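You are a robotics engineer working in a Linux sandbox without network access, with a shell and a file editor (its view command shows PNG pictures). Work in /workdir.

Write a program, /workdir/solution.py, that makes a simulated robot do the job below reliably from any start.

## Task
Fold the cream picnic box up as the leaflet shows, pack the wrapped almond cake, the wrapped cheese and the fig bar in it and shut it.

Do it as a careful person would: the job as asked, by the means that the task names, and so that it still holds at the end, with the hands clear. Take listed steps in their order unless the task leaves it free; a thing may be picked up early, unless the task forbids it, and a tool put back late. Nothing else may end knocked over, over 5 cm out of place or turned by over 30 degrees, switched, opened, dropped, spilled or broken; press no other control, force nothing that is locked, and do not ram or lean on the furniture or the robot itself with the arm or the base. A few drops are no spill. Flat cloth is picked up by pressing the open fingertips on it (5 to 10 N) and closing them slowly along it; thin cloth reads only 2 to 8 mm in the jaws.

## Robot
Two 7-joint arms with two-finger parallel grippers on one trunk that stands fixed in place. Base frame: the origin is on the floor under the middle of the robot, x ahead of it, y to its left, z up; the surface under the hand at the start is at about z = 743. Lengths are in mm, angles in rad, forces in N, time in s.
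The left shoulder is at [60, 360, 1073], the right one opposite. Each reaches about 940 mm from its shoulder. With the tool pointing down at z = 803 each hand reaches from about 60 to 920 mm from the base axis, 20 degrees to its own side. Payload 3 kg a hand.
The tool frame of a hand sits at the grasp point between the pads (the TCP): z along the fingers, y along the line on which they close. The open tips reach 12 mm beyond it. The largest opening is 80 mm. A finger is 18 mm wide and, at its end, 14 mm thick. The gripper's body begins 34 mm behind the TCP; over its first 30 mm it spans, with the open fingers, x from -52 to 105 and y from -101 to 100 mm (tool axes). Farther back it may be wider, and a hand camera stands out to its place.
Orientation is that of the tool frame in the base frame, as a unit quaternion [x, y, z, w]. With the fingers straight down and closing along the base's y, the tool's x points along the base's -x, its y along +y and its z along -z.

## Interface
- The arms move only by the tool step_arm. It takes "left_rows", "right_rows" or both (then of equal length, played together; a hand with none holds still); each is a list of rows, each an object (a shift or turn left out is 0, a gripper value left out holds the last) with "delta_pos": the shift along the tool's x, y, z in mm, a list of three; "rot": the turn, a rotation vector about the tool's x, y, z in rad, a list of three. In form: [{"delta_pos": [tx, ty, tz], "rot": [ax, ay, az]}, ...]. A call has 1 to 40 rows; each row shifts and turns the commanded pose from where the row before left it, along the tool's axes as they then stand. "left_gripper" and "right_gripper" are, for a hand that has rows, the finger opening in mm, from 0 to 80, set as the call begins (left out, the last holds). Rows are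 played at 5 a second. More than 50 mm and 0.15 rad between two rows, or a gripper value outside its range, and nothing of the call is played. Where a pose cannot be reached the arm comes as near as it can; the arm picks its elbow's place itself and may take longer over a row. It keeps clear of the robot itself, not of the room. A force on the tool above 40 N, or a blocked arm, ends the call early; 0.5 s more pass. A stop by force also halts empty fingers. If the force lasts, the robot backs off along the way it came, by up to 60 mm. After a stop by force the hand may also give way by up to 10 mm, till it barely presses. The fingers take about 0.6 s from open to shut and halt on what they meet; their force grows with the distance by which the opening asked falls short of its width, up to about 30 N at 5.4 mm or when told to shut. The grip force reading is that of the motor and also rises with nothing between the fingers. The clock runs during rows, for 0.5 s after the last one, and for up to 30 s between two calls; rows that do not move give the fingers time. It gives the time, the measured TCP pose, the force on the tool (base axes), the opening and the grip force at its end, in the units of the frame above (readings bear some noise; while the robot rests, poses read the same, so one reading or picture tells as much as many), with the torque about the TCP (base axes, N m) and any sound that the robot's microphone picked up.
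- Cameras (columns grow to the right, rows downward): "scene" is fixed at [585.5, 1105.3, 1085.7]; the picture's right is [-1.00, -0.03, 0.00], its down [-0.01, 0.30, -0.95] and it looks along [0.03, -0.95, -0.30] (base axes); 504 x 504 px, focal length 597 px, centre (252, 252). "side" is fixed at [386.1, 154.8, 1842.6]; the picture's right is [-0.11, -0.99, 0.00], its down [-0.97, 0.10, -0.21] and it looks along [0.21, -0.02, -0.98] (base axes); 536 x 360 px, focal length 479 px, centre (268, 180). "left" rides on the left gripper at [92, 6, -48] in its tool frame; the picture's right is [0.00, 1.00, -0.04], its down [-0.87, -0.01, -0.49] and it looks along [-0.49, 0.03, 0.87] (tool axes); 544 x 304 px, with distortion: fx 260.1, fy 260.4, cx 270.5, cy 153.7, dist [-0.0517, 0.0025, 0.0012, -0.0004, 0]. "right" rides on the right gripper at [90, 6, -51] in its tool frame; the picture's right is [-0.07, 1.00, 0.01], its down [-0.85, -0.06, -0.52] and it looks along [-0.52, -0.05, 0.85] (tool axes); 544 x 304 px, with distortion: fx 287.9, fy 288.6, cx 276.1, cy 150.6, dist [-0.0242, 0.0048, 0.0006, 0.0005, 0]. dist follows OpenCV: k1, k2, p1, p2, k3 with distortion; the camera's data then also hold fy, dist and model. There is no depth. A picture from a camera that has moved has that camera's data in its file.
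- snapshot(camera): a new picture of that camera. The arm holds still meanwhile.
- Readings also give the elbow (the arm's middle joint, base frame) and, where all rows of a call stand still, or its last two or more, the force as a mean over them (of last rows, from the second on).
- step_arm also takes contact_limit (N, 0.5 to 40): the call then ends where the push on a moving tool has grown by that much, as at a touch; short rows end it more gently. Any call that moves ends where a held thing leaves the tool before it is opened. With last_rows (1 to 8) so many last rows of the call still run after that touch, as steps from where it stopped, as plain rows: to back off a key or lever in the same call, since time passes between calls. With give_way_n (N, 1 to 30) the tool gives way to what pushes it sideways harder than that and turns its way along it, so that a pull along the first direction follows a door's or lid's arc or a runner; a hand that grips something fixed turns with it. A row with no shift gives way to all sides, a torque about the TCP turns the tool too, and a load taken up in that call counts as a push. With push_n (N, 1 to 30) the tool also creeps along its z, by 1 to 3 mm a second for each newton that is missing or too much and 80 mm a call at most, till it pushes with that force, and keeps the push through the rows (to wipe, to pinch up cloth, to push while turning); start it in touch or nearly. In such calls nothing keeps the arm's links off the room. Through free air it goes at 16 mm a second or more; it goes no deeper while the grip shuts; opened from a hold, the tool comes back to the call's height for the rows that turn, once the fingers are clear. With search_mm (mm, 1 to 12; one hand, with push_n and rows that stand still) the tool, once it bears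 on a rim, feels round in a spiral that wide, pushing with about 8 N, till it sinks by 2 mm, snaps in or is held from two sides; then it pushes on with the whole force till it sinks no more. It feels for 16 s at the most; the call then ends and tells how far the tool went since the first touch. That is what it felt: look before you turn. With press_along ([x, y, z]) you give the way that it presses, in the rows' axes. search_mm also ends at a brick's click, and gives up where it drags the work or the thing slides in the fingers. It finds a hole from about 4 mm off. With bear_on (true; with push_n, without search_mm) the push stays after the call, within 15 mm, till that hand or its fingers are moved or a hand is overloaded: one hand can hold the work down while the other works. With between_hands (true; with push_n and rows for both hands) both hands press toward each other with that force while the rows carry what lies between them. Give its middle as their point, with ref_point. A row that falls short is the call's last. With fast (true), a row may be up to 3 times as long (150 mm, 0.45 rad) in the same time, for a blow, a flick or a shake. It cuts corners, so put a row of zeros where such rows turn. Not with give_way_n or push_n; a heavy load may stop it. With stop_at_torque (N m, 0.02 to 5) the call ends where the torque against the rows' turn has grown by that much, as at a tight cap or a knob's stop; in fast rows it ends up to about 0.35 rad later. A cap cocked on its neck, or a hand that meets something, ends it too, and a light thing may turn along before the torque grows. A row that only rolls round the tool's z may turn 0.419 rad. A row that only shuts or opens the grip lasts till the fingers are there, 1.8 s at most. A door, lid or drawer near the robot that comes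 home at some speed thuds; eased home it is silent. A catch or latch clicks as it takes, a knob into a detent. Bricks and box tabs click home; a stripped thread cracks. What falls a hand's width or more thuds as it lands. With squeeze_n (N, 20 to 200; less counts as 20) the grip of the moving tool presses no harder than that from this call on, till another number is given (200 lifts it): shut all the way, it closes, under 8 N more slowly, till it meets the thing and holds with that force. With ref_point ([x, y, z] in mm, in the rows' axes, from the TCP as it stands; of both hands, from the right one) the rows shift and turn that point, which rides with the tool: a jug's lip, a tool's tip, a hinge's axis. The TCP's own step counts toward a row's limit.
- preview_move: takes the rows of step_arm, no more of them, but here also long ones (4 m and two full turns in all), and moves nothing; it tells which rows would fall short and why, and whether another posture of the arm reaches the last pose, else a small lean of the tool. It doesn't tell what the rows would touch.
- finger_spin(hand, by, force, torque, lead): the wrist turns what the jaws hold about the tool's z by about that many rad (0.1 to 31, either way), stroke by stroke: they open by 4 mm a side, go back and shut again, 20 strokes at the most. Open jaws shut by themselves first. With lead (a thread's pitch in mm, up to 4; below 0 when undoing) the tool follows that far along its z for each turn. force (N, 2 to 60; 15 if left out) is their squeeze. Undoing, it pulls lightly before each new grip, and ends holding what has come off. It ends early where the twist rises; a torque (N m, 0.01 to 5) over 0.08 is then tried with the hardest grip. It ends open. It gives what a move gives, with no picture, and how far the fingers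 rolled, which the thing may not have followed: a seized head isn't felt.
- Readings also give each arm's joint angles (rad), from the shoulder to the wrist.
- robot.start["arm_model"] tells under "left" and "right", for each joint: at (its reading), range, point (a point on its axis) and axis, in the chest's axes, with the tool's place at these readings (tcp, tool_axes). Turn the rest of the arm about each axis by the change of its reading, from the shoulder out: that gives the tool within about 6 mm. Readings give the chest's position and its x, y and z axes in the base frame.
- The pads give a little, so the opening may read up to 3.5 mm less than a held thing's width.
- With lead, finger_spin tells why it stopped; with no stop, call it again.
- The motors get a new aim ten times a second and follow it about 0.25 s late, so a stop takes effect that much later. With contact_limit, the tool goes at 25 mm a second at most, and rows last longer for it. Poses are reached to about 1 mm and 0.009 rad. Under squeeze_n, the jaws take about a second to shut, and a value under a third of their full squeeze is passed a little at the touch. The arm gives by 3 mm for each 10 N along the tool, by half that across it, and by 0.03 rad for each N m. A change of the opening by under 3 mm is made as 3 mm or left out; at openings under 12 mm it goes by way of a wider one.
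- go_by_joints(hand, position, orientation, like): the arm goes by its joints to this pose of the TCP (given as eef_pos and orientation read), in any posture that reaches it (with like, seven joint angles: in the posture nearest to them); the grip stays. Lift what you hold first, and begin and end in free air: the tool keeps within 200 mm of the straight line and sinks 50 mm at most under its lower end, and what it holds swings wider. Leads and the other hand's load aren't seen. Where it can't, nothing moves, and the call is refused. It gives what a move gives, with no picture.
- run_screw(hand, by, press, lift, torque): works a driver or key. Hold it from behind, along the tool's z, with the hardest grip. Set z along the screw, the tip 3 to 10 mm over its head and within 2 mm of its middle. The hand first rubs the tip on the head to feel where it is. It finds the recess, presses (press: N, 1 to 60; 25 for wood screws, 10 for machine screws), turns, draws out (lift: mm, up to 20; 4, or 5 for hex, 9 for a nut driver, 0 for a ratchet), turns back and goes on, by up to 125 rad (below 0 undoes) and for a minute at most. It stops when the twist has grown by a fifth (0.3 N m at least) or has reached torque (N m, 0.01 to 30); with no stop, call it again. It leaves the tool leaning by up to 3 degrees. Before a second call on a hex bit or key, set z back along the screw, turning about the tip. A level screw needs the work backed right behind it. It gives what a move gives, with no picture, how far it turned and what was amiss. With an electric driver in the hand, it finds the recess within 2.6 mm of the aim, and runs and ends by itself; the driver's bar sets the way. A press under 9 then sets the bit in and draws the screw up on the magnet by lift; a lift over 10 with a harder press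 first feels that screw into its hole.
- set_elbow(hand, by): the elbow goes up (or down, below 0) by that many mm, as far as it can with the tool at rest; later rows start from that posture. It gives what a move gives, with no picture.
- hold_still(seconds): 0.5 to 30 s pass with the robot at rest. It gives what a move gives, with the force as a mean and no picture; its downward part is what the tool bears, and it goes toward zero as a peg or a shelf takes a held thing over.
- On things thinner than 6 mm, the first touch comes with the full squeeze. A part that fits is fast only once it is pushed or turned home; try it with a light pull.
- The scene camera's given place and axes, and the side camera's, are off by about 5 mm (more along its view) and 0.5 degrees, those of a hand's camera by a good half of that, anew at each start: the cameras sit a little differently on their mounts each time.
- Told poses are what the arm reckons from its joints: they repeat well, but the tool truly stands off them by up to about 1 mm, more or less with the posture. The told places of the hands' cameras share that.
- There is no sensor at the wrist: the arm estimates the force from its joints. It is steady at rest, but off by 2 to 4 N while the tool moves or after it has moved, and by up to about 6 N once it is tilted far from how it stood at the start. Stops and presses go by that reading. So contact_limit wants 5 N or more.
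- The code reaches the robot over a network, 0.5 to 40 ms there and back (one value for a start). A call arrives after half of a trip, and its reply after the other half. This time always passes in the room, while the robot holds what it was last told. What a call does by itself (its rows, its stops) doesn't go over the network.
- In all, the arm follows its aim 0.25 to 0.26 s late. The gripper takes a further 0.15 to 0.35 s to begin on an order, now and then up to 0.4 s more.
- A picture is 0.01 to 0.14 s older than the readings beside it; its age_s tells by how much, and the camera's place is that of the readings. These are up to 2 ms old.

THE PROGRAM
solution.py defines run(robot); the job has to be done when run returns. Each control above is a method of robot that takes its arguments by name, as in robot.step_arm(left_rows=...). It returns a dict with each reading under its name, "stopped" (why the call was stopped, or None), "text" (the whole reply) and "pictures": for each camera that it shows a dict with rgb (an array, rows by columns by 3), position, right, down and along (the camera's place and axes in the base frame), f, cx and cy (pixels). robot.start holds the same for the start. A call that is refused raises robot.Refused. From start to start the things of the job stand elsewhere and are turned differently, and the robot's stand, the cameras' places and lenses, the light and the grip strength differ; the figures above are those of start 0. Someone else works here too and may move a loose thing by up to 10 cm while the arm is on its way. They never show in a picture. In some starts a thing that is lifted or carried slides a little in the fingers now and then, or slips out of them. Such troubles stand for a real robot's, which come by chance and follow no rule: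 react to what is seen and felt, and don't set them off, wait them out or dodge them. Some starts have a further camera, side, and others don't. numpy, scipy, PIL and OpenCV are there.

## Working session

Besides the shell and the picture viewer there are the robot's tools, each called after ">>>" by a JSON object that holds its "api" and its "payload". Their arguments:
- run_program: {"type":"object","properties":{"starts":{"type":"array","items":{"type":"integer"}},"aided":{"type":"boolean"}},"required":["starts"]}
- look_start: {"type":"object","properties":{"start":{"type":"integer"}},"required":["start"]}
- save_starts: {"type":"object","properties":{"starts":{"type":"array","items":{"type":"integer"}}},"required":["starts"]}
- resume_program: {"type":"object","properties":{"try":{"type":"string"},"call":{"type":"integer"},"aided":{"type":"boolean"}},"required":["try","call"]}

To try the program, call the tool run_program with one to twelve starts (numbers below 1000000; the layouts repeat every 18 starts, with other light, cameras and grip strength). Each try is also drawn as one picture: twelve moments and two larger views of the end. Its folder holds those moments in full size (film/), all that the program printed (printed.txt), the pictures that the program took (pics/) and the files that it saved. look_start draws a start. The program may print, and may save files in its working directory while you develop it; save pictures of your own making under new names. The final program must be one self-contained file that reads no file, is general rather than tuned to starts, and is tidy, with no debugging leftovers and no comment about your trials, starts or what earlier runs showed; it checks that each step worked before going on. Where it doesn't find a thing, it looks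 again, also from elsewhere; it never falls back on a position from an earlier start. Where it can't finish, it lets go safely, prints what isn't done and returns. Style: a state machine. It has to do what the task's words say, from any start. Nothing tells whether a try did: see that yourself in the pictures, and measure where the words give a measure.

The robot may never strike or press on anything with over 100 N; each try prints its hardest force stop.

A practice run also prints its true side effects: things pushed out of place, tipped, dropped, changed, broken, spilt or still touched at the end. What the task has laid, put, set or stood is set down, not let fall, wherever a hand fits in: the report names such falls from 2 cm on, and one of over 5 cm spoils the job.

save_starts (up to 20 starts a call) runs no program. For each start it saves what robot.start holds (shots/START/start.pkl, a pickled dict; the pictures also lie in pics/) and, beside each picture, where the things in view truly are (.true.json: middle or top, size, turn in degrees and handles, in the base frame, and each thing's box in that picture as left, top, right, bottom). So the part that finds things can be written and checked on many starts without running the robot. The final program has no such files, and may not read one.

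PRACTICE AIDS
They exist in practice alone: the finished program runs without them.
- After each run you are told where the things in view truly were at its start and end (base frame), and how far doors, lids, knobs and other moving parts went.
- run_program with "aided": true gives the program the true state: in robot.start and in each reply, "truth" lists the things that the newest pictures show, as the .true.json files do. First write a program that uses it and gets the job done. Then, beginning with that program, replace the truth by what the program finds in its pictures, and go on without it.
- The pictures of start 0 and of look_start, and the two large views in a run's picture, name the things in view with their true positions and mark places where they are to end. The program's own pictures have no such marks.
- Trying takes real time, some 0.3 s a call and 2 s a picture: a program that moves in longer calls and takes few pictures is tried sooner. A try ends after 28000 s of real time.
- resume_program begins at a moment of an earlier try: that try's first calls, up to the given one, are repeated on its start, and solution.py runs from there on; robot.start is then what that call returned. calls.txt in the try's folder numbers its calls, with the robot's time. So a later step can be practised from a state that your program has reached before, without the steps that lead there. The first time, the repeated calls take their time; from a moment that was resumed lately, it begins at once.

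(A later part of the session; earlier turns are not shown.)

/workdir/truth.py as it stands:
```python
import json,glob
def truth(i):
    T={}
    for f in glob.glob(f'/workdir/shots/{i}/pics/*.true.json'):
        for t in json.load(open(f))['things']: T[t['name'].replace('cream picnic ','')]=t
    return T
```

```bash
cd /workdir && cat src/b_vision.py src/c_food.py src/z_dev.py && cat mk.py tv.py
```

```text
# ---------------------------------------------------------------- vision

# A thing made of flat slabs. place moves a slab's points for given values (crease angles, or sizes), which may be off
# by doubt. Against its background the thing has more of the colour strong and less of the colour weak.
Model = namedtuple("Model", "outlines thickness place doubt strong weak")
RED, GREEN, BLUE = np.eye(3, dtype=np.float32)
BOX = Model({name: panel[3] for name, panel in PANELS.items()}, CARD, folded, 15, RED, BLUE)


def lookup(image, pixels):
    """The image's values at these pixels; NaN outside the picture."""
    pixels = np.nan_to_num(pixels, nan=-9.0)
    return map_coordinates(image, [pixels[..., 1], pixels[..., 0]], order=1, cval=np.nan)


def unit_normals(steps):
    normals = np.stack([steps[..., 1], -steps[..., 0]], -1)
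    return normals / (np.linalg.norm(normals, axis=-1, keepdims=True) + 1e-9)


class View:
    """A picture with its camera. mounts holds each camera's shift and turn against its told place."""

    def __init__(self, camera, picture, mounts):
        self.camera, self.mounts = camera, mounts
        self.rgb = np.asarray(picture["rgb"], np.float32)
        self.position = np.array(picture["position"], float)
        self.axes = np.array([picture["right"], picture["down"], picture["along"]], float).T
        self.focal = np.array([picture["f"], picture.get("fy") or picture["f"]], float)
        self.centre = np.array([picture["cx"], picture["cy"]], float) - 0.5
        self.distortion = picture["dist"] if picture.get("dist") is not None else np.zeros(5)
        smooth = cv2.GaussianBlur(self.rgb, (0, 0), 1.0) + 10
        self.warmth = np.log(smooth[..., 0] / smooth[..., 2])      # the card is warmer than the table
        self.slopes = np.gradient(np.log(smooth.sum(2)))[::-1]

    def placement(self):
        mount = self.mounts[self.camera]
        return self.position + self.axes @ mount[:3], self.axes @ rot(mount[3:], 1)

    def project(self, points):
        position, axes = self.placement()
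        seen = (points - position) @ axes
        depth = np.where(seen[..., 2] > 5, seen[..., 2], np.nan)
        x, y = seen[..., 0] / depth, seen[..., 1] / depth
        k1, k2, p1, p2, k3 = self.distortion
        r2 = np.minimum(x * x + y * y, 2.5)
        gain = 1 + r2 * (k1 + r2 * (k2 + r2 * k3))
        bent = [x * gain + 2 * p1 * x * y + p2 * (r2 + 2 * x * x), y * gain + p1 * (r2 + 2 * y * y) + 2 * p2 * x * y]
        return self.centre + self.focal * np.stack(bent, -1)

    def cover(self, solids):
        """The part of the picture that these convex solids cover."""
        mask = np.zeros(self.rgb.shape[:2], np.uint8)
        for corners in solids:
            pixels = self.project(corners)
            pixels = pixels[np.isfinite(pixels).all(1)]
            if len(pixels) > 2:
                hull = cv2.convexHull(np.round(np.clip(pixels, -3000, 3000) * 8).astype(np.int32))
                cv2.fillConvexPoly(mask, hull, 1, shift=3)
        return mask.astype(np.float32)


class Silhouette:
    """The points on a model's edges that a view shows against the background."""

    def __init__(self, view, model, frame, values, spacing=7):
        def pixels(slab, points, z):
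            return view.project(frame.world(model.place(slab, at_height(points, z), values)))

        mask = view.cover(frame.world(model.place(name, np.vstack([at_height(o, 0), at_height(o, model.thickness)]), values))
                          for name, o in model.outlines.items())
        self.view, self.model, self.points, self.directions = view, model, {}, {}
        for name, outline in model.outlines.items():
            points, directions = along_outline(outline, spacing)
            lower, upper = pixels(name, points, 0), pixels(name, points, model.thickness)
            normals = unit_normals(pixels(name, points + directions, 0) - lower)
            kept, ways = [], []
            for sign in (1, -1):
                on_top = np.sum((upper - lower) * normals, 1) * sign > 0
                edge = np.where(on_top[:, None], upper, lower)
                inside, near, far = (lookup(mask, edge + sign * d * normals) for d in (-3, 2, 6))
                free = (inside > 0.9) & (near < 0.1) & (far < 0.1)
                kept.append(at_height(points, model.thickness * on_top)[free])
                ways.append(at_height(sign * directions, 0)[free])
            self.points[name], self.directions[name] = np.vstack(kept), np.vstack(ways)
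        self.slab = np.concatenate([[name] * len(points) for name, points in self.points.items()])
        self.normals = unit_normals(self.pixels(frame, values, 1) - self.pixels(frame, values))
        self.found = None

    def local(self, values, ahead=0):
        return np.vstack([self.model.place(name, points + ahead * self.directions[name], values)
                          for name, points in self.points.items()])

    def pixels(self, frame, values, ahead=0):
        return self.view.project(frame.world(self.local(values, ahead)))

    def search(self, frame, values, reach):
        """Look for the edge within reach pixels of each point, in a colour mix in which shadows do not show."""
        start = self.pixels(frame, values)
        offsets = np.arange(-reach - 3, reach + 3.1, 0.5)
        lines = start[:, None] + offsets[:, None] * self.normals[:, None]
        beside = unit_normals(self.normals)[:, None]
        strong, weak = (sum(lookup(image, lines + d * beside) for d in (-1.2, 0, 1.2)) + 15
                        for image in (self.view.rgb @ self.model.strong, self.view.rgb @ self.model.weak))
        ratio = np.min(gaussian_filter1d(strong, 3, axis=1) / gaussian_filter1d(weak, 3, axis=1), 1, keepdims=True)
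        where, steepness = steepest_fall((strong - ratio * weak) / np.max(strong, 1, keepdims=True), offsets)
        self.found = start + np.where((steepness > 0.025) & (abs(where) <= reach), where, np.nan)[:, None] * self.normals

    def misses(self, frame, values):
        return np.sum((self.found - self.pixels(frame, values)) * self.normals, 1)


def steepest_fall(profiles, offsets):
    """For each profile: the offset at which it falls most steeply, and that slope."""
    step = offsets[1] - offsets[0]
    slope = np.nan_to_num(-gaussian_filter1d(profiles, 2, axis=1, order=1, mode="nearest") / step)
    peak = np.argmax(slope[:, 1:-1], 1) + 1
    before, top, after = (slope[np.arange(len(slope)), peak + i] for i in (-1, 0, 1))
    return offsets[peak] + step * np.clip((after - before) / (2 * (2 * top - before - after) + 1e-9), -1, 1), top


def scan_for_box(view, frame, folds, shift, turn):
    """The frame, within that shift and turn of the given one, in which the box's outline fits a view best."""
    outline = Silhouette(view, BOX, frame, folds, spacing=14)
    points, ahead = outline.local(folds), outline.local(folds, 1)
    steps = sweep(-shift, shift, 12)
    origins = frame.origin + np.array([(x, y, 0) for x in steps for y in steps])
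    best = (-np.inf, frame)
    for yaw in frame.yaw + sweep(-turn, turn, 4):
        turned = Frame(frame.origin, yaw)
        normals = unit_normals(view.project(turned.world(ahead)) - view.project(turned.world(points)))
        pixels = view.project(origins[:, None] + points @ turned.axes.T)
        contrast = lookup(view.warmth, pixels - 4 * normals) - lookup(view.warmth, pixels + 4 * normals)
        scores = np.clip(np.nan_to_num(contrast), -0.2, 0.2).sum(1)
        if scores.max() > best[0]:
            best = (scores.max(), Frame(origins[scores.argmax()], yaw))
    return best[1]


class Sighting:
    """A model's frame and its loose values, fitted to its outline in some views.

    The frame's height may be off by height_doubt. With calibrate, the cameras' mounts are fitted as well."""

    def __init__(self, views, model, frame, values, loose=(), height_doubt=0.01, calibrate=False, reaches=(12, 6, 3)):
        self.frame, self.values = frame, dict(values)
        mounts = views[0].mounts
        cameras = sorted({view.camera for view in views}) if calibrate else []
        doubts = [300, 300, height_doubt, 90] + [model.doubt] * len(loose)
        for camera in cameras:
            doubts += [5, 5, 8, 0.5, 0.5, 0.5] if camera == SCENE else [3, 3, 4, 0.3, 0.3, 0.3]
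        doubts = np.array(doubts, float)
        state = np.concatenate([np.zeros(4 + len(loose))] + [mounts[camera] for camera in cameras])

        def residuals(guess):
            self.frame = Frame(frame.origin + guess[:3], frame.yaw + guess[3], frame.pitch)
            self.values.update({name: values.get(name, 0) + change for name, change in zip(loose, guess[4:])})
            mounts.update(zip(cameras, guess[4 + len(loose):].reshape(-1, 6)))
            misses = np.nan_to_num(np.concatenate([o.misses(self.frame, self.values) for o in self.outlines]))
            return np.concatenate([0.7 * misses / (1 + (misses / slack) ** 2) ** 0.4, guess / doubts])

        for reach in reaches:
            slack = reach / 3
            self.outlines = [Silhouette(view, model, self.frame, self.values) for view in views]
            for outline in self.outlines:
                outline.search(self.frame, self.values, reach)
            state = least_squares(residuals, state, method="lm", x_scale=np.minimum(doubts, 3), ftol=1e-4).x
            residuals(state)

    def agreement(self, *slabs):
        """The share of the outline (of these slabs, or of all) that lies where the fit puts it."""
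        hits = np.concatenate([abs(o.misses(self.frame, self.values))[np.isin(o.slab, slabs or o.slab)] < 1.6
                               for o in self.outlines])
        return hits.sum() / max(len(hits), 8)


def crease_angle(views, frame, folds, panel, least, most):
    """The angle at which a panel's cut edges lie best on lines in the pictures, also in front of other card."""
    _, crease, outward, outline = PANELS[panel]
    points, directions = along_outline(outline, 4)
    cut = (points - crease) @ outward[:2] > 6

    def sharpness(angle):
        here, ahead = (frame.world(folded(panel, at_height(p[cut], CARD / 2), {**folds, panel: angle}))
                       for p in (points, points + directions))
        total = 0
        for view in views:
            pixels = view.project(here)
            normals = unit_normals(view.project(ahead) - pixels)
            across = pixels + np.multiply.outer(sweep(-3, 3, 1), normals)
            slope = sum(lookup(view.slopes[i], across) * normals[:, i] for i in (0, 1))
            total += np.minimum(abs(np.nan_to_num(slope)), 0.1).sum()
        return total

    return max(sweep(least, most, 2), key=sharpness)


# ---------------------------------------------------------------- the foods

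FIG_BAR, CAKE, CHEESE = "fig bar", "almond cake", "cheese"
USUAL_SIZE = {FIG_BAR: (101, 32.5, 17), CAKE: (86, 50.5, 20.5), CHEESE: (68, 42, 18)}
BOARD = 10                                  # the serving board's thickness


def food_model(name):
    length, width, height = USUAL_SIZE[name]
    outline = np.array([(-1, -1), (1, -1), (1, 1), (-1, 1)]) * (length / 2, width / 2)
    colours = ((RED + BLUE) / 2, GREEN) if name == FIG_BAR else (RED, BLUE)
    return Model({name: outline}, height, stretched, 5, *colours)


def card_cast(views, frame):
    """The colour cast of the camera that took these views of the flat blank."""
    middle = frame.world(at_height([(-80, -190), (80, -190), (80, 330), (-80, 330)], CARD))
    pixels = np.vstack([view.rgb[view.cover([middle]) > 0] for view in views])
    colour = np.median(pixels, 0) / (1, 0.92, 0.78)
    return colour / colour.mean()


def wrapper_likeness(name, rgb):
    """From 0 to 1: how much each colour is that of the food's purple, orange or yellow wrapper."""
    red, green, blue = np.moveaxis(rgb + 6, -1, 0)
    if name == FIG_BAR:
        return np.interp(np.log(np.minimum(red, blue) / green), (0.04, 0.16), (0, 1))
    hue = (green - blue) / np.maximum(red - blue, 1)
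    band = (0.15, 0.3, 0.57, 0.66) if name == CAKE else (0.58, 0.68, 1.1, 1.3)
    return np.interp(np.log(red / blue), (0.45, 0.8), (0, 1)) * np.interp(hue, band, (0, 1, 1, 0))


def spot_food(name, views, casts, table):
    """The frame of the patch that looks most like the food when seen from above, and a score up to 1."""
    cell, (length, width, height) = 4, USUAL_SIZE[name]
    ground = np.stack(np.broadcast_arrays(*np.ogrid[200:1000:cell, -620:620:cell], table + BOARD + height / 2), -1)
    layers = np.array([lookup(wrapper_likeness(name, cv2.blur(view.rgb, (3, 3)) / casts[view.camera]), view.project(ground))
                       for view in views])
    likeness = np.nansum(layers, 0) / np.maximum(np.isfinite(layers).sum(0), 1)
    offsets = np.stack(np.broadcast_arrays(*np.ogrid[-84:85:cell, -84:85:cell], 0), -1)
    best = (-1, None)
    for yaw in range(0, 180, 10):
        beyond = np.max(abs(offsets @ rot(Z, yaw))[..., :2] - (length / 2, width / 2), -1)
        patch, ring = beyond < 0, (beyond > 10) & (beyond < 24)
        scores = cv2.filter2D(likeness, -1, patch / patch.sum() - 2 * ring / ring.sum())
        if scores.max() > best[0]:
            best = (scores.max(), Frame(ground.reshape(-1, 3)[scores.argmax()] - Z * height / 2, yaw))
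    return best[::-1]



# ================= dev harness
import pickle, base64, sys, time, traceback
SHORT={'left side':'L','right side':'R','left front ear':'LF','right front ear':'RF','left back ear':'LB','right back ear':'RB','front wall':'F','wall top':'T','inner wall':'I','back wall':'B','lid':'Lid','left lid wing':'LW','right lid wing':'RW','lid flap':'Fl'}
class Quit(BaseException): pass
class Spy:
    def __init__(s,robot):
        s.r=robot; s.start=robot.start; s.Refused=robot.Refused; s.n=0; s.trace=[]; s.job=None; s.pics=[]
    def __getattr__(s,name):
        def f(**k):
            fr=sys._getframe(1); st=[]
            while fr:
                if isinstance(fr.f_locals.get('self'),Job) and fr.f_code.co_name not in ('run','wrapped'): st.append((fr.f_code.co_name,fr.f_lineno))
                fr=fr.f_back
            if HOOK: k=HOOK(s,name,k,st) or k
            rep=getattr(s.r,name)(**k); s.n+=1
            e=dict(kind='call',n=s.n,name=name,stack=st[::-1],args={a:(len(v) if a.endswith('rows') else v) for a,v in k.items()},last={a:v for a,v in rep.items() if a!='pictures'},aim=dict(s.job.arms.aim))
            if s.job.box is not None: e['box']=(s.job.box.origin,s.job.box.yaw)
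            if name=='snapshot':
                p=dict(rep['pictures'][k['camera']]); p['rgb']=cv2.imencode('.png',np.asarray(p['rgb']))[1]; e['pic']=p
            s.trace.append(e); return rep
        return f
HOOK=None
class DevJob(Job):
    def note(self,kind,**k): self.spy.trace.append(dict(kind=kind,n=self.spy.n,state=self.state,**k))
    def view(self,camera):
        v=Job.view(self,camera); v.n=self.spy.n; return v
    def probe(self,name,views): self.note('probe',name=name,views=[v.n for v in views],box=(self.box.origin,self.box.yaw),folds=dict(self.folds),mounts=dict(self.mounts))
    def sight(self,views,loose=(),**o):
        pre=dict(views=[v.n for v in views],box0=(self.box.origin,self.box.yaw),folds0=dict(self.folds),mounts=dict(self.mounts),loose=loose,options=o)
        S=None
        try: S=Job.sight(self,views,loose,**o); return S
        finally: self.note('sight',box=(self.box.origin,self.box.yaw),folds=dict(self.folds),agree=S.agreement() if S else -1,**pre)
    def fit_food(self,name,frame,views,**o):
        f,S=Job.fit_food(self,name,frame,views,**o)
        self.note('food',name=name,views=[v.n for v in views],frame0=(frame.origin,frame.yaw),frame=(f.frame.origin,f.frame.yaw),size=f.size,agree=S.agreement(),mounts=dict(self.mounts),casts=self.casts,options=o); return f,S
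    def memory(self):
        d={k:v for k,v in self.__dict__.items() if k not in ('arms','spy','blank_views') and not callable(v)}
        def enc(v):
            if isinstance(v,Frame): return ('Frame',v.origin,v.yaw,v.pitch)
            if type(v).__name__=='Food': return ('Food',[enc(x) for x in v])
            if type(v) is dict: return {a:enc(b) for a,b in v.items()}
            return v
        return pickle.dumps(dict(job=enc(d),aim=self.arms.aim,clicks=self.arms.clicks,n=self.spy.n))
    def __getattribute__(self,name):
        v=object.__getattribute__(self,name)
        if name!='state' and name==object.__getattribute__(self,'__dict__').get('state') and sys._getframe(1).f_code.co_name=='run':
            self.note('state',memory=self.memory())
            if name in STOP_AT: raise Quit
        return v
def run(robot):
    spy=Spy(robot)
    if RESUME:
        m=pickle.loads(base64.b64decode(RESUME)); job=DevJob.__new__(DevJob); job.arms=Arms(spy)
        def dec(v):
            if type(v) is tuple and len(v) and isinstance(v[0],str) and v[0]=='Frame': return Frame(*v[1:])
            if type(v) is tuple and len(v) and isinstance(v[0],str) and v[0]=='Food': return Food(*[dec(x) for x in v[1]])
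            if type(v) is dict: return {a:dec(b) for a,b in v.items()}
            return v
        spy.start=dict(spy.start,pictures={h:dict(position=np.zeros(3),along=np.zeros(3)) for h in HANDS}); job=DevJob(spy)
        job.__dict__.update(dec(m['job'])); job.arms.aim=m['aim']; job.arms.clicks=m['clicks']; spy.n=m['n']
        if FORCE_STATE: job.state=FORCE_STATE
    else: job=DevJob(spy)
    job.spy=spy; spy.job=job
    import builtins
    globals()['print']=lambda *a,**k:(job.note('print',text=' '.join(map(str,a))),builtins.print(*a,**k))
    try: job.run()
    except Quit: pass
    except Exception as e: job.note('print',text='CRASH '+traceback.format_exc()[-700:] if not isinstance(e,Setback) else 'SETBACK '+str(e))
    finally: pickle.dump(spy.trace,open('trace.pkl','wb'))
"""mk.py [final] [@try[_start]:state[:k]] [stop=a,b] [as=state] [+extra.py]"""
import sys,glob,pickle,base64
A=sys.argv[1:]; src=''.join(open(f).read() for f in sorted(glob.glob('src/[a-y]_*.py')))
if 'final' not in A:
    res=None; stop=(); force=None; extra=''
    for a in A:
        if a[0]=='@':
            t,st,*k=a[1:].split(':'); t,*s=t.split('_'); d=glob.glob(f'runs/{int(t):03d}_start{s[0] if s else "*"}')[0]
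            e=[e for e in pickle.load(open(d+'/trace.pkl','rb')) if e['kind']=='state' and e['state']==st][int(k[0]) if k else 0]
            res=base64.b64encode(e['memory']).decode(); print(d,'call',e['n'])
        if a.startswith('stop='): stop=tuple(a[5:].split(','))
        if a.startswith('as='): force=a[3:]
        if a[0]=='+': extra+=open(a[1:]).read()
    src+=open('src/z_dev.py').read()+f'RESUME={res!r}\nSTOP_AT={stop!r}\nFORCE_STATE={force!r}\n'+extra
compile(src,'solution.py','exec'); open('solution.py','w').write(src); print(len(src.splitlines()),'lines')
"""tv.py try[_start] [from to | state]: trace viewer"""
import sys,glob,pickle,numpy as np,cv2,re
from scipy.spatial.transform import Rotation as Rot
SHORT={'left side':'L','right side':'R','left front ear':'LF','right front ear':'RF','left back ear':'LB','right back ear':'RB','front wall':'F','wall top':'T','inner wall':'I','back wall':'B','lid':'Lid','left lid wing':'LW','right lid wing':'RW','lid flap':'Fl'}
MINE=dict(zip(['near side','far side','near front ear','far front ear','near back ear','far back ear','front','top','inner','back','lid','near wing','far wing','flap'],SHORT.values()))
FOOD={'wrapped almond cake':'cake','wrapped cheese':'cheese','fig bar':'fig'}
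def dirs(a):
    t,*s=a.split('_'); return sorted(glob.glob(f'runs/{int(t):03d}_start{s[0] if s else "*"}'),key=lambda d:int(d.split('start')[1]))
def load(d):
    T=pickle.load(open(d+'/trace.pkl','rb')); W={}; last={}
    for e in T:
        if e['kind']=='call':
            last={**last,**e['last']}; e['last']=last; t={x['name'].replace('cream picnic box ',''):x for x in last.get('truth') or []}; W=dict(W)
            for k,v in SHORT.items():
                if k in t: W[v]=t[k]['now']
            for k,v in FOOD.items():
                if k in t: W[v]=t[k]
            if 'cream picnic box' in t:
                b=t['cream picnic box']; M={'left side':(-96.5,0),'right side':(96.5,0),'front wall':(0,-101.6),'back wall':(0,101.5)}
                m=np.array([(0,0)]+[v for k,v in M.items() if k in t])@[1,1j]; w=np.array([b['centre'][:2]]+[t[k]['pivot'][:2] for k in M if k in t])@[1,1j]; y=b['yaw']
                if len(m)>2: y+=np.clip((np.degrees(np.angle(np.sum((w-w.mean())*np.conj(m-m.mean()))))-y+180)%360-180,-.5,.5)
                o=w.mean()-np.exp(1j*np.radians(y))*m.mean(); W['box']=np.array([o.real,o.imag,b['centre'][2]-1.6,y]); W['tilt']=b['tilt']
        e['W']=W
    return T
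f0=lambda v:','.join(f'{x:.0f}' for x in v).replace('-0,','0,'); f1=lambda v:','.join(f'{x:.1f}' for x in v)
def events(e):
    o=[]
    for ln in e['last']['text'].split('\n'):
        if ln.startswith('heard'): o.append(ln)
        if 'out of reach' in ln: o.append('SHORT '+ln[0]+' '+re.sub(r' \(1 is at the shoulder\)','',ln[ln.index('(')+1:])[:70])
    if e['last'].get('stopped'): o.append('STOP '+e['last']['stopped'][11:90].split(';')[0].split('(the')[0])
    return o
def brief(d):
    T=load(d); o=[d[5:]]; peak=0
    for e in T:
        W=e['W']
        if e['kind']=='state':
            if peak>30: o.append(f'F{peak:.0f}')
            peak=0; o.append(f"|{e['state']}@{e['n']}")
        elif e['kind']=='call':
            o+=[f"[{e['n']} {x}]" for x in events(e)]; peak=max(peak,*[np.linalg.norm(e['last'].get(h+'_ft_force',0)) for h in ('left','right')])
        elif e['kind']=='print': o.append('<<'+e['text']+'>>')
        elif e['kind']=='food' and len(e['views'])>3 and '-q' not in sys.argv:
            t=W[{'fig bar':'fig','almond cake':'cake'}.get(e['name'],e['name'])]; c=e['frame'][0]-t['centre']+(0,0,t['size'][2]/2)
            o.append(f"({e['name'][:3]} {f0(c)} {(e['frame'][1]-t['yaw']+90)%180-90:.0f}d s{f1(e['size']-t['size'])} a{e['agree']*100:.0f})")
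        elif e['kind']=='sight' and 'box' in W and len(e['views'])>1 and '-q' not in sys.argv:
            err=np.r_[e['box'][0],e['box'][1]]-W['box']
            o.append(f"({f0(err[:3])+f',{err[3]:.1f}'} a{e['agree']*100:.0f}"+''.join(f" {MINE[k]}{e['folds'][k]:.0f}/{W.get(MINE[k],np.nan):.0f}" for k in e['loose'] if k in MINE)+')')
    o.append('END '+' '.join(f"{k}={W[k]:.0f}" for k in SHORT.values() if k in W and abs(W[k])>1))
    if 'box' in W:
        B=Rot.from_euler('z',W['box'][3],degrees=True).as_matrix()
        o+=[f"{k}({f0((W[k]['centre']-W['box'][:3])@B)})" for k in FOOD.values() if k in W]
    print(*o)
def full(d,sel):
    T=load(d); shown={}; st=None
    for e in T:
        if e['kind']=='state': st=e['state']
        on=st in sel or (sel[0].isdigit() and int(sel[0])<=e['n']<=int(sel[1]))
        if e['kind']=='print' and on: print('<<',e['text'])
        if e['kind']!='call' or e['name']=='snapshot' or 'box' not in e: continue
        W=e['W']; B=Rot.from_euler('z',e['box'][1],degrees=True).as_matrix(); l=e['last']; o=[e['n'],f"{e['stack'][-1][0][:6]}:{e['stack'][-1][1]}"]
        for h in ('left','right'):
            F=np.array(l[h+'_ft_force'])@B
            if h+'_rows' in e['args'] or np.linalg.norm(F)>7:
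                p=(np.array(l[h+'_eef_pos'])+Rot.from_quat(l[h+'_orientation']).apply((0,0,12))-e['box'][0])@B
                o.append(f"{h[0].upper()}({f0(p[:2])},{p[2]:.1f})F({f0(F)})"+(f"g{e['args'][h+'_gripper']:.1f}>{l[h+'_finger_gap']}/{l[h+'_gripper_force']}" if h+'_gripper' in e['args'] else ''))
        now={k:f"{W[k]:.0f}".replace('-0','0') for k in SHORT.values() if k in W}
        if 'box' in W: now['box']=f0(W['box'])+f"/{W['tilt']}"
        for k in FOOD.values():
            if k in W: now[k]=f0(W[k]['centre'])+f"/{W[k]['yaw']:.0f}/{W[k]['tilt']}"
        o+=[f'{k}={v}' for k,v in now.items() if v!=shown.get(k,'0')]; shown=now
        if on: print(*o,*events(e))
if __name__=='__main__':
    A=[a for a in sys.argv[1:] if a[0]!='-']
    for d in dirs(A[0]): full(d,A[1:]) if A[1:] else brief(d)
```

```bash
cd /workdir; cat vl.py pv.py ed.py; ls runs | tail -15
```

```text
import pickle,time,sys,glob
exec(''.join(open(f).read() for f in sorted(glob.glob('src/[a-y]_*.py'))))
from truth import truth
from tv import load,dirs,MINE,f0,f1
np.set_printoptions(precision=1,suppress=True,linewidth=200)
def views(T,ns,mounts):
    P={e['n']:e for e in T if 'pic' in e}
    return [View(P[n]['args']['camera'],dict(P[n]['pic'],rgb=cv2.imdecode(P[n]['pic']['rgb'],1)),mounts) for n in ns]
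"""pv.py try_start n n ... : mosaic of snapshots -> v/a.png"""
import sys,cv2,numpy as np
from tv import *
ims=[]; A=sys.argv[1:]; sc=1
for a in A:
    if a[0]=='x': sc=float(a[1:])
    elif '_' in a: T={e['n']:e for e in load(dirs(a)[0]) if 'pic' in e}; print(a,[(n,e['args']['camera'][0]) for n,e in T.items()] if len(A)==1 else '')
    else:
        im=cv2.imdecode(T[int(a)]['pic']['rgb'],1)
        if im.shape[0]>304: im=np.pad(im[150:454],((0,0),(20,20),(0,0)))
        ims.append(cv2.resize(im,None,fx=sc,fy=sc,interpolation=cv2.INTER_AREA))
if ims:
    k=2 if sc>.7 else 3; ims+=[0*ims[0]]*(-len(ims)%k); cv2.imwrite('v/a.png',np.vstack([np.hstack(ims[i:i+k]) for i in range(0,len(ims),k)])[...,::-1])
def sub(f,*pairs):
    p='src/'+f; s=open(p).read()
    for a,b in zip(pairs[::2],pairs[1::2]):
        assert s.count(a)==1,(s.count(a),a); s=s.replace(a,b)
    open(p,'w').write(s)
def cut(f,a,b,new):
    p='src/'+f; s=open(p).read(); assert s.count(a)==1,(s.count(a),a); i=s.index(a); j=s.index(b,i) if b else len(s)
    open(p,'w').write(s[:i]+new+s[j:])
053_start0
053_start11
053_start9
054_start9
055_start11
055_start16
055_start9
056_start1
056_start11
056_start2
056_start3
056_start4
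056_start5
056_start6
056_start7
```

```bash
cd /workdir && python3 tv.py 56; python3 tv.py 56_1 fold_back_ears fold_back
```

```text
056_start1 |find_blank@0 (-1,1,-1,-0.0 a88) |fold_sides@9 (-1,1,0,-0.1 a88) (0,2,0,0.1 a86 L76/77 R77/77) F30 |fold_back_ears@34 (0,3,0,-0.1 a90 L76/77 R72/73) |fold_front_ears@51 (0,1,0,0.1 a73 L74/74 R78/80) |raise_front@67 (0,1,0,-0.0 a71 F46/47 T4/1) |roll_front@80 |lock_front@93 [98 heard: click, click] (-1,1,0,0.1 a90) |fold_back@108 (-1,0,0,0.2 a70 B18/0 Lid9/5 Fl45/54) |fold_wings@132 (0,0,0,-0.1 a79 B21/22 Lid5/5 Fl55/54 LW88/87 RW85/89) F32 |find_food@150 (fig 1,1,1 -1d s-0.6,-0.7,-1.6 a84) |pick_food@161 |place_food@210 |find_food@215 (alm 0,1,2 -0d s-2.5,-0.6,-1.6 a89) |pick_food@226 |place_food@253 [255 STOP row 4 (right hand): the held thing left the tool] |find_food@258 (che 1,1,1 0d s-1.0,-0.6,-1.0 a96) |pick_food@269 |place_food@320 |shut_lid@325 (0,0,0,-0.1 a79 B21/22 Lid5/5) [334 SHORT l row 26: the arm would meet the other arm; short by 8.0 mm and 0.0 rad)] [335 SHORT l row 1: the arm would meet the other arm; short by 18.0 mm and 0.0 rad)] <<SETBACK out of reach, approached as far as the arm can: row 1 (row 1: the arm would meet the other arm; short by 18.0 mm and 0.0 rad>> END L=89 R=89 LF=90 RF=90 LB=96 RB=89 F=90 T=79 I=100 B=22 Lid=19 LW=87 RW=89 Fl=62 cake(-36,31,14) cheese(38,31,13) fig(0,-47,13)
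056_start2 |find_blank@0 (-1,2,1,-0.2 a96) |fold_sides@9 (-1,2,0,-0.1 a96) (-1,2,0,0.1 a84 L78/78 R74/75) F30 |fold_back_ears@34 (-1,2,0,0.0 a84 L78/78 R68/70) |fold_front_ears@51 (-1,2,0,-0.0 a65 L75/75 R79/80) |raise_front@67 (-1,2,0,-0.0 a59 F45/47 T5/1) |roll_front@80 |lock_front@93 [94 STOP row 3 (right hand): the held thing left the tool] [98 heard: click, click] (-1,0,0,-0.2 a87) |fold_back@108 (0,-1,0,0.1 a84 B25/0 Lid-0/-2 Fl54/54) |fold_wings@132 (0,-1,0,0.1 a62 B19/24 Lid12/-3 Fl47/54 LW37/48 RW126/93) |find_food@150 (fig 0,1,-2 -0d s-1.1,-0.9,0.5 a76) |pick_food@161 |place_food@216 |find_food@221 (alm 0,0,1 -0d s-0.7,-0.8,-1.9 a96) |pick_food@232 |place_food@259 |find_food@264 (che -1,0,1 -0d s-1.0,-0.9,-1.5 a100) |pick_food@275 |place_food@326 [328 SHORT r row 4: the arm is stretched; short by 6.0 mm and 0.0 rad)] |shut_lid@331 (0,0,0,-0.5 a58 B18/24 Lid12/-3) (-1,0,0,-0.0 a60 B90/90 Lid82/90) END L=89 R=89 LF=90 RF=90 LB=94 RB=90 F=90 T=78 I=101 B=90 Lid=90 LW=-18 RW=93 Fl=90 cake(-34,32,13) cheese(36,29,13) fig(0,-45,11)
056_start3 |find_blank@0 (-1,2,1,0.1 a95) |fold_sides@9 (-1,2,-0,-0.0 a95) (-1,2,-0,-0.1 a87 L76/76 R76/76) |fold_back_ears@34 [39 STOP row 4 (left hand): the force on the tool passed its limit at 40 N ] <<SETBACK stopped in row 4 (left hand): the force on the tool passed its limit at 40 N (the readings are from after the stop); the commanded pose is now the measured one>> END L=80 R=76 cake(-105,-414,21) cheese(-28,-471,19) fig(10,-537,18)
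056_start4 |find_blank@0 <<SETBACK the box does not look as expected>> END  cake(-75,-468,22) cheese(-69,-376,21) fig(-93,-293,21)
056_start5 |find_blank@0 (-1,2,-1,-0.0 a95) |fold_sides@9 (0,2,0,0.0 a95) (77,7,0,0.2 a-100 L76/83 R76/58) <<SETBACK the box does not look as expected>> END L=83 R=58 LF=-4 LB=-4 RB=1 cake(213,-687,21) cheese(119,-676,20) fig(58,-656,20)
056_start6 |find_blank@0 (2,2,2,0.2 a94) |fold_sides@9 (2,2,0,0.3 a94) (0,3,0,0.1 a89 L81/79 R73/73) |fold_back_ears@35 (1,1,0,0.1 a87 L79/79 R68/67) |fold_front_ears@52 (1,1,0,-0.1 a69 L75/76 R80/79) |raise_front@68 (1,0,0,0.3 a62 F47/47 T3/1) |roll_front@81 |lock_front@94 [99 heard: click, click] (1,1,0,0.1 a91) |fold_back@109 (1,-1,0,0.4 a86 B26/0 Lid-0/-2 Fl53/54) |fold_wings@133 (1,-1,0,0.3 a78 B15/26 Lid15/-2 Fl36/54 LW90/89 RW88/89) F32 |find_food@151 (fig 1,0,4 -0d s-2.0,-1.6,-2.4 a74) |pick_food@162 |place_food@211 |find_food@216 (alm 1,0,2 0d s-2.6,-1.5,-1.5 a96) |pick_food@227 [251 STOP row 1 (right hand): the held thing left the tool] [262 STOP row 1 (right hand): the held thing left the tool] [267 STOP row 1 (right hand): the held thing left the tool] [273 STOP row 4 (right hand): the held thing left the tool] |place_food@274 |find_food@279 (che 0,0,2 -0d s-2.1,-1.2,-0.8 a98) |pick_food@290 |place_food@331 |shut_lid@336 (2,-2,0,0.2 a74 B14/26 Lid17/-2) (2,-2,0,0.3 a87 B86/88 Lid94/94) END L=89 R=89 LF=90 RF=90 LB=90 RB=90 F=90 T=80 I=99 B=88 Lid=94 LW=89 RW=89 Fl=86 cake(-34,28,12) cheese(39,30,12) fig(1,-47,12)
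056_start7 |find_blank@0 (1,3,1,-0.1 a94) |fold_sides@9 (0,3,0,-0.1 a94) (1,3,0,0.0 a92 L78/78 R75/76) |fold_back_ears@34 (1,3,0,-0.2 a91 L79/78 R70/71) |fold_front_ears@51 (1,3,0,-0.1 a66 L76/77 R80/80) |raise_front@67 (2,3,0,-0.2 a63 F45/47 T5/1) |roll_front@80 |lock_front@93 [94 STOP row 3 (right hand): the held thing left the tool] [98 heard: click, click] (1,1,0,-0.4 a96) |fold_back@108 (0,0,0,0.1 a65 B26/0 Lid-0/-2 Fl55/54) |fold_wings@132 (0,1,0,0.0 a69 B23/27 Lid5/-2 Fl53/54 LW87/89 RW88/88) |find_food@150 (fig -1,0,1 -0d s-1.7,-1.3,-1.3 a92) |pick_food@161 |place_food@208 |find_food@213 (alm 0,1,2 -0d s-1.0,-1.5,-2.1 a96) |pick_food@224 |place_food@249 [250 STOP row 8 (right hand): the held thing left the tool] |find_food@255 (che 1,0,1 0d s-1.0,-0.5,-1.8 a100) |pick_food@266 |place_food@317 |shut_lid@322 (0,0,0,0.0 a73 B23/27 Lid3/-2) (1,0,0,0.0 a91 B88/88 Lid91/93) END L=89 R=89 LF=90 RF=90 LB=90 RB=90 F=90 T=79 I=100 B=88 Lid=93 LW=89 RW=88 Fl=87 cake(-34,32,14) cheese(38,30,13) fig(0,-45,12)
056_start11 |find_blank@0 (-1,2,1,-0.3 a92) |fold_sides@9 (0,2,1,-0.3 a92) (-1,1,1,0.0 a85 L78/77 R76/77) F33 |fold_back_ears@34 (-1,2,1,-0.2 a80 L78/77 R70/72) |fold_front_ears@51 (-2,1,1,0.1 a58 L74/75 R79/80) |raise_front@67 (-1,0,1,-0.5 a61 F47/47 T4/1) |roll_front@80 |lock_front@93 [98 heard: click, click] (-1,0,1,-0.0 a85) |fold_back@108 (0,-1,1,0.0 a83 B23/0 Lid2/1 Fl53/54) |fold_wings@132 (0,-1,1,-0.2 a82 B22/25 Lid4/0 Fl54/54 LW90/89 RW86/89) |find_food@150 (fig 0,1,1 -1d s-0.7,-1.5,-1.5 a83) |pick_food@161 |place_food@210 |find_food@215 (alm 0,1,1 -1d s0.0,-1.1,-1.9 a100) |pick_food@226 |place_food@253 |find_food@258 (che -1,1,0 -0d s-0.7,-1.3,-1.5 a96) |pick_food@269 |place_food@318 |shut_lid@323 (-1,-1,1,-0.2 a80 B22/25 Lid4/0) (0,-1,1,0.0 a87 B84/88 Lid93/94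) END L=90 R=90 LF=90 RF=90 LB=90 RB=90 F=90 T=79 I=100 B=88 Lid=94 LW=89 RW=89 Fl=86 cake(-35,29,14) cheese(37,30,13) fig(0,-46,12)
35 pinch:727 R(-116,-61,109.8)F(-1,-1,-0)g40.0>40.0/0.1
36 pinch:728 R(-101,-60,28.1)F(-1,-1,-0)
37 pinch:729 R(-101,-60,28.5)F(-1,-1,1)g0.0>2.7/32.3 L=80 box=526,304,749,2/0
38 fold_e:741 L(130,124,89.9)F(0,1,-0)g0.0>0.0/25.4 box=525,304,749,2/0
39 fold_e:742 L(77,67,29.9)F(0,3,0) R=73 RB=154 box=526,303,749,2/0
40 fold_e:743
41 fold_e:744 L(83,133,99.7)F(1,1,-1) RB=89 box=525,304,749,2/0
42 fold_e:741 L(-133,124,89.3)F(2,1,0)g0.0>0.0/24.9
43 fold_e:742 L(-76,70,29.6)F(2,2,-1) LB=167 box=525,304,749,3/0
44 fold_e:743 box=525,305,749,3/0
45 fold_e:744 L(-86,132,99.1)F(1,0,0) LB=97 box=525,304,749,2/0
46 fold_b:750 R(-101,-60,28.5)F(-2,-1,0)g40.0>39.8/0.1 L=77
47 fold_b:751 R(-108,-67,127.3)F(0,0,-0)
48 survey:633 L(7,187,192.2)F(0,1,-1)g80.0>79.9/0.0 R(4,-186,188.9)F(-1,0,-1)g80.0>79.7/0.2
109 pinch:727 R(1,-101,90.0)F(-2,-1,0)g40.0>40.0/0.0
110 pinch:728 R(1,-102,18.9)F(-2,-1,-1)
111 pinch:729 R(0,-102,19.9)F(-1,0,-0)g0.0>9.4/31.8 T=80 I=101 box=523,297,749,2/0
112 fold_b:879 L(-1,438,151.9)F(0,-2,0)g80.0>79.7/0.0
113 fold_b:880 R(-2,-107,34.7)F(-1,0,-1) box=578,143,792,31/17
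116 pinch:727 L(0,438,152.1)F(1,-3,1)g80.0>79.7/0.0 box=578,142,791,32/16
117 pinch:728 L(0,348,132.9)F(0,-2,1) Lid=-2
118 pinch:729 L(0,348,132.9)F(1,-2,1)g0.0>2.7/32.1 Lid=-1 Fl=-1
119 fold_b:884 L(0,344,103.6)F(0,0,0) R(-2,-102,20.2)F(-1,-2,0) Lid=11 Fl=1 box=575,145,750,32/1
120 fold_b:886 L(-1,66,263.0)F(1,2,3) T=79 Lid=24 Fl=-5 box=576,145,749,32/0
121 fold_b:887
122 fold_b:888 L(0,232,202.1)F(-1,-1,-3) T=80 Lid=11 Fl=106 box=575,146,752,32/2
123 fold_b:889
124 fold_b:890 L(0,326,123.6)F(1,-3,-0) T=79 Lid=5 Fl=54 box=575,146,749,32/0
125 fold_b:891 L(0,326,124.1)F(0,0,-1)g60.0>59.3/0.0 box=575,145,749,32/0
126 fold_b:892 L(0,342,205.0)F(0,1,-1)
127 fold_b:893 R(-2,-102,19.5)F(-2,1,-0)g60.0>60.4/0.1 I=100 box=576,145,749,32/0
128 fold_b:894 R(-2,-102,129.3)F(-2,0,-1)
129 survey:633 L(87,313,253.0)F(-1,1,-0)g80.0>80.1/0.2 R(-41,-63,218.3)F(-1,0,-2)g80.0>80.1/0.0
```

```bash
cd /workdir && for s in 7 11 2 6; do echo $s; python3 tv.py 56_$s fold_back | sed -n 8,14p; done; python3 tv.py 56_1 shut_lid; python3 tv.py 56_11 shut_lid
```

```text
7
118 pinch:729 L(0,348,132.4)F(0,1,-1)g0.0>2.9/33.6 Lid=-1 Fl=-1 box=577,147,784,32/16
119 fold_b:884 L(0,343,104.1)F(1,1,0) R(0,-99,20.1)F(3,-2,0) T=80 Lid=11 Fl=1 box=575,150,743,32/1
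120 fold_b:886 L(-2,66,261.3)F(0,2,-2) Lid=10 Fl=-4 box=575,150,741,32/0
121 fold_b:887 box=575,149,741,32/0
122 fold_b:888 L(0,232,201.7)F(0,-2,-0) T=79 Lid=4 Fl=106 box=575,150,741,32/0
123 fold_b:889
124 fold_b:890 L(0,326,124.8)F(0,-1,-0) Lid=-2 Fl=54 box=574,150,741,32/0
11
118 pinch:729 L(-1,348,132.6)F(-4,-1,2)g0.0>2.9/33.0 Lid=-1 Fl=-1
119 fold_b:884 L(-1,343,103.4)F(-5,0,1) R(0,-100,19.3)F(1,-1,-0) T=80 Lid=11 Fl=1 box=576,148,746,32/1
120 fold_b:886 L(-2,65,262.9)F(-3,1,6) T=79 Lid=15 Fl=-4 box=576,148,744,32/0
121 fold_b:887
122 fold_b:888 L(-2,231,201.7)F(1,0,2) Lid=6 Fl=106 box=576,148,745,32/1
123 fold_b:889
124 fold_b:890 L(-1,326,123.8)F(-1,0,2) Lid=1 Fl=54 box=576,148,744,32/0
2
118 pinch:729 L(1,348,134.5)F(1,1,2)g0.0>2.9/34.8 Lid=-1 Fl=-1 box=577,147,789,32/16
119 fold_b:884 L(1,344,105.6)F(2,1,1) R(0,-99,20.6)F(2,2,-1) I=101 Lid=11 Fl=1 box=575,150,748,32/1
120 fold_b:886 L(1,67,261.8)F(1,2,2) Lid=10 Fl=-3 box=576,149,746,32/0
121 fold_b:887 box=575,150,746,32/0
122 fold_b:888 L(1,232,203.6)F(1,-2,3) Lid=4 Fl=106 box=575,150,747,32/0
123 fold_b:889
124 fold_b:890 L(0,326,126.1)F(1,-3,-0) I=102 Lid=-2 Fl=54
6
119 pinch:729 L(-1,349,133.0)F(2,4,0)g0.0>2.9/22.0 Lid=-1 Fl=-1
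120 fold_b:884 L(-1,344,103.9)F(-1,4,-2) R(0,-100,19.7)F(-2,-2,-0) Lid=11 Fl=1 box=575,150,746,32/1
121 fold_b:886 L(0,66,262.3)F(-1,3,4) Lid=12 Fl=-4 box=575,150,744,32/0
122 fold_b:887 Lid=11
123 fold_b:888 L(-1,232,202.7)F(-1,1,-2) Lid=4 Fl=106 box=575,150,745,32/0
124 fold_b:889
125 fold_b:890 L(-1,327,124.5)F(-2,2,-0) Lid=-2 Fl=54 box=575,150,744,32/0
326 survey:633 L(88,312,252.7)F(2,0,1)g80.0>80.1/0.0 R(-39,-59,218.4)F(-2,-1,-0)g80.0>80.1/0.1
330 shut_l:1021 R(0,-132,38.3)F(-1,0,1)g60.0>60.0/0.1
331 shut_l:1022 R(-1,-112,38.1)F(-1,-2,-0)
332 shut_l:1023 L(1,379,121.3)F(1,-1,1)g80.0>80.1/0.1
333 shut_l:1024 L(0,296,95.7)F(1,1,2) Lid=7 Fl=69 box=577,142,749,32/0 cake=530,149,763/122/0 cheese=593,188,762/-59/0 fig=602,102,762/-149/0
334 shut_l:1025 L(0,23,227.8)F(-1,3,0) Lid=19 Fl=62 SHORT l row 26: the arm would meet the other arm; short by 8.0 mm and 0.0 rad)
335 shut_l:1025 L(0,23,227.9)F(-1,3,0) SHORT l row 1: the arm would meet the other arm; short by 18.0 mm and 0.0 rad)
<< SETBACK out of reach, approached as far as the arm can: row 1 (row 1: the arm would meet the other arm; short by 18.0 mm and 0.0 rad
324 survey:633 L(93,313,256.3)F(-1,2,0)g80.0>79.9/0.2 R(-33,-66,222.1)F(1,1,-0)g80.0>79.7/0.1
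328 shut_l:1021 R(0,-133,33.8)F(0,0,1)g60.0>59.5/0.1
329 shut_l:1022 R(0,-112,33.7)F(-1,0,1)
330 shut_l:1023 L(-2,380,121.4)F(-4,-1,2)g80.0>79.9/0.1
331 shut_l:1024 L(-2,298,96.1)F(-4,0,2) Fl=70 box=578,145,744,33/0 cake=534,151,758/123/0 cheese=593,190,757/123/0 fig=602,106,756/33/0
332 shut_l:1025 L(-1,-21,209.1)F(-1,3,2) Lid=29 Fl=59 box=579,144,744,33/0 cake=534,149,758/123/0 cheese=594,189,757/123/0 fig=603,105,756/33/0
333 shut_l:1026 R(1,-197,107.1)F(-1,3,-0)
334 shut_l:1027 L(-1,-78,162.4)F(-3,1,2) Lid=60
335 shut_l:1028 L(-1,79,70.2)F(-2,0,2) RB=90 B=90 cake=534,150,758/123/0 fig=603,106,756/33/0
336 shut_l:1029 L(-1,71,55.2)F(-1,2,1) Lid=68 box=580,140,744,33/0 cake=535,146,758/123/0 cheese=595,186,757/123/0 fig=604,102,756/33/0
337 shut_l:1030 R(0,-119,102.6)F(-1,1,1)
338 shut_l:1031 R(1,-94,77.4)F(0,-3,2) LB=89 RB=89 B=86 Lid=76 Fl=94 box=578,144,744,33/0 cake=533,150,758/123/0 cheese=592,190,757/123/0 fig=602,106,756/33/0
339 shut_l:1033 L(-1,70,47.1)F(-2,2,3) R(0,-97,62.8)F(0,1,1) B=87 Lid=84 Fl=91 box=577,145,744,33/0 cake=532,150,758/123/0
340 shut_l:1034 R(0,-118,102.4)F(1,1,-1)
341 shut_l:1035 L(-1,69,38.4)F(-1,1,2) LB=90 RB=90 Lid=91 Fl=89
342 shut_l:1036 R(0,-70,66.1)F(-1,1,1) Fl=88
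343 shut_l:1037 R(0,-71,53.0)F(-1,2,3) B=88 Lid=94 Fl=86
344 shut_l:1038
345 shut_l:1039 L(-1,95,191.3)F(-1,1,0) L=90 R=90
346 shut_l:1040 R(0,-70,172.9)F(-1,1,0)
347 survey:633 L(13,192,195.9)F(-2,0,-0)g80.0>79.9/0.0 R(12,-189,192.0)F(1,0,1)g80.0>79.7/0.1
```

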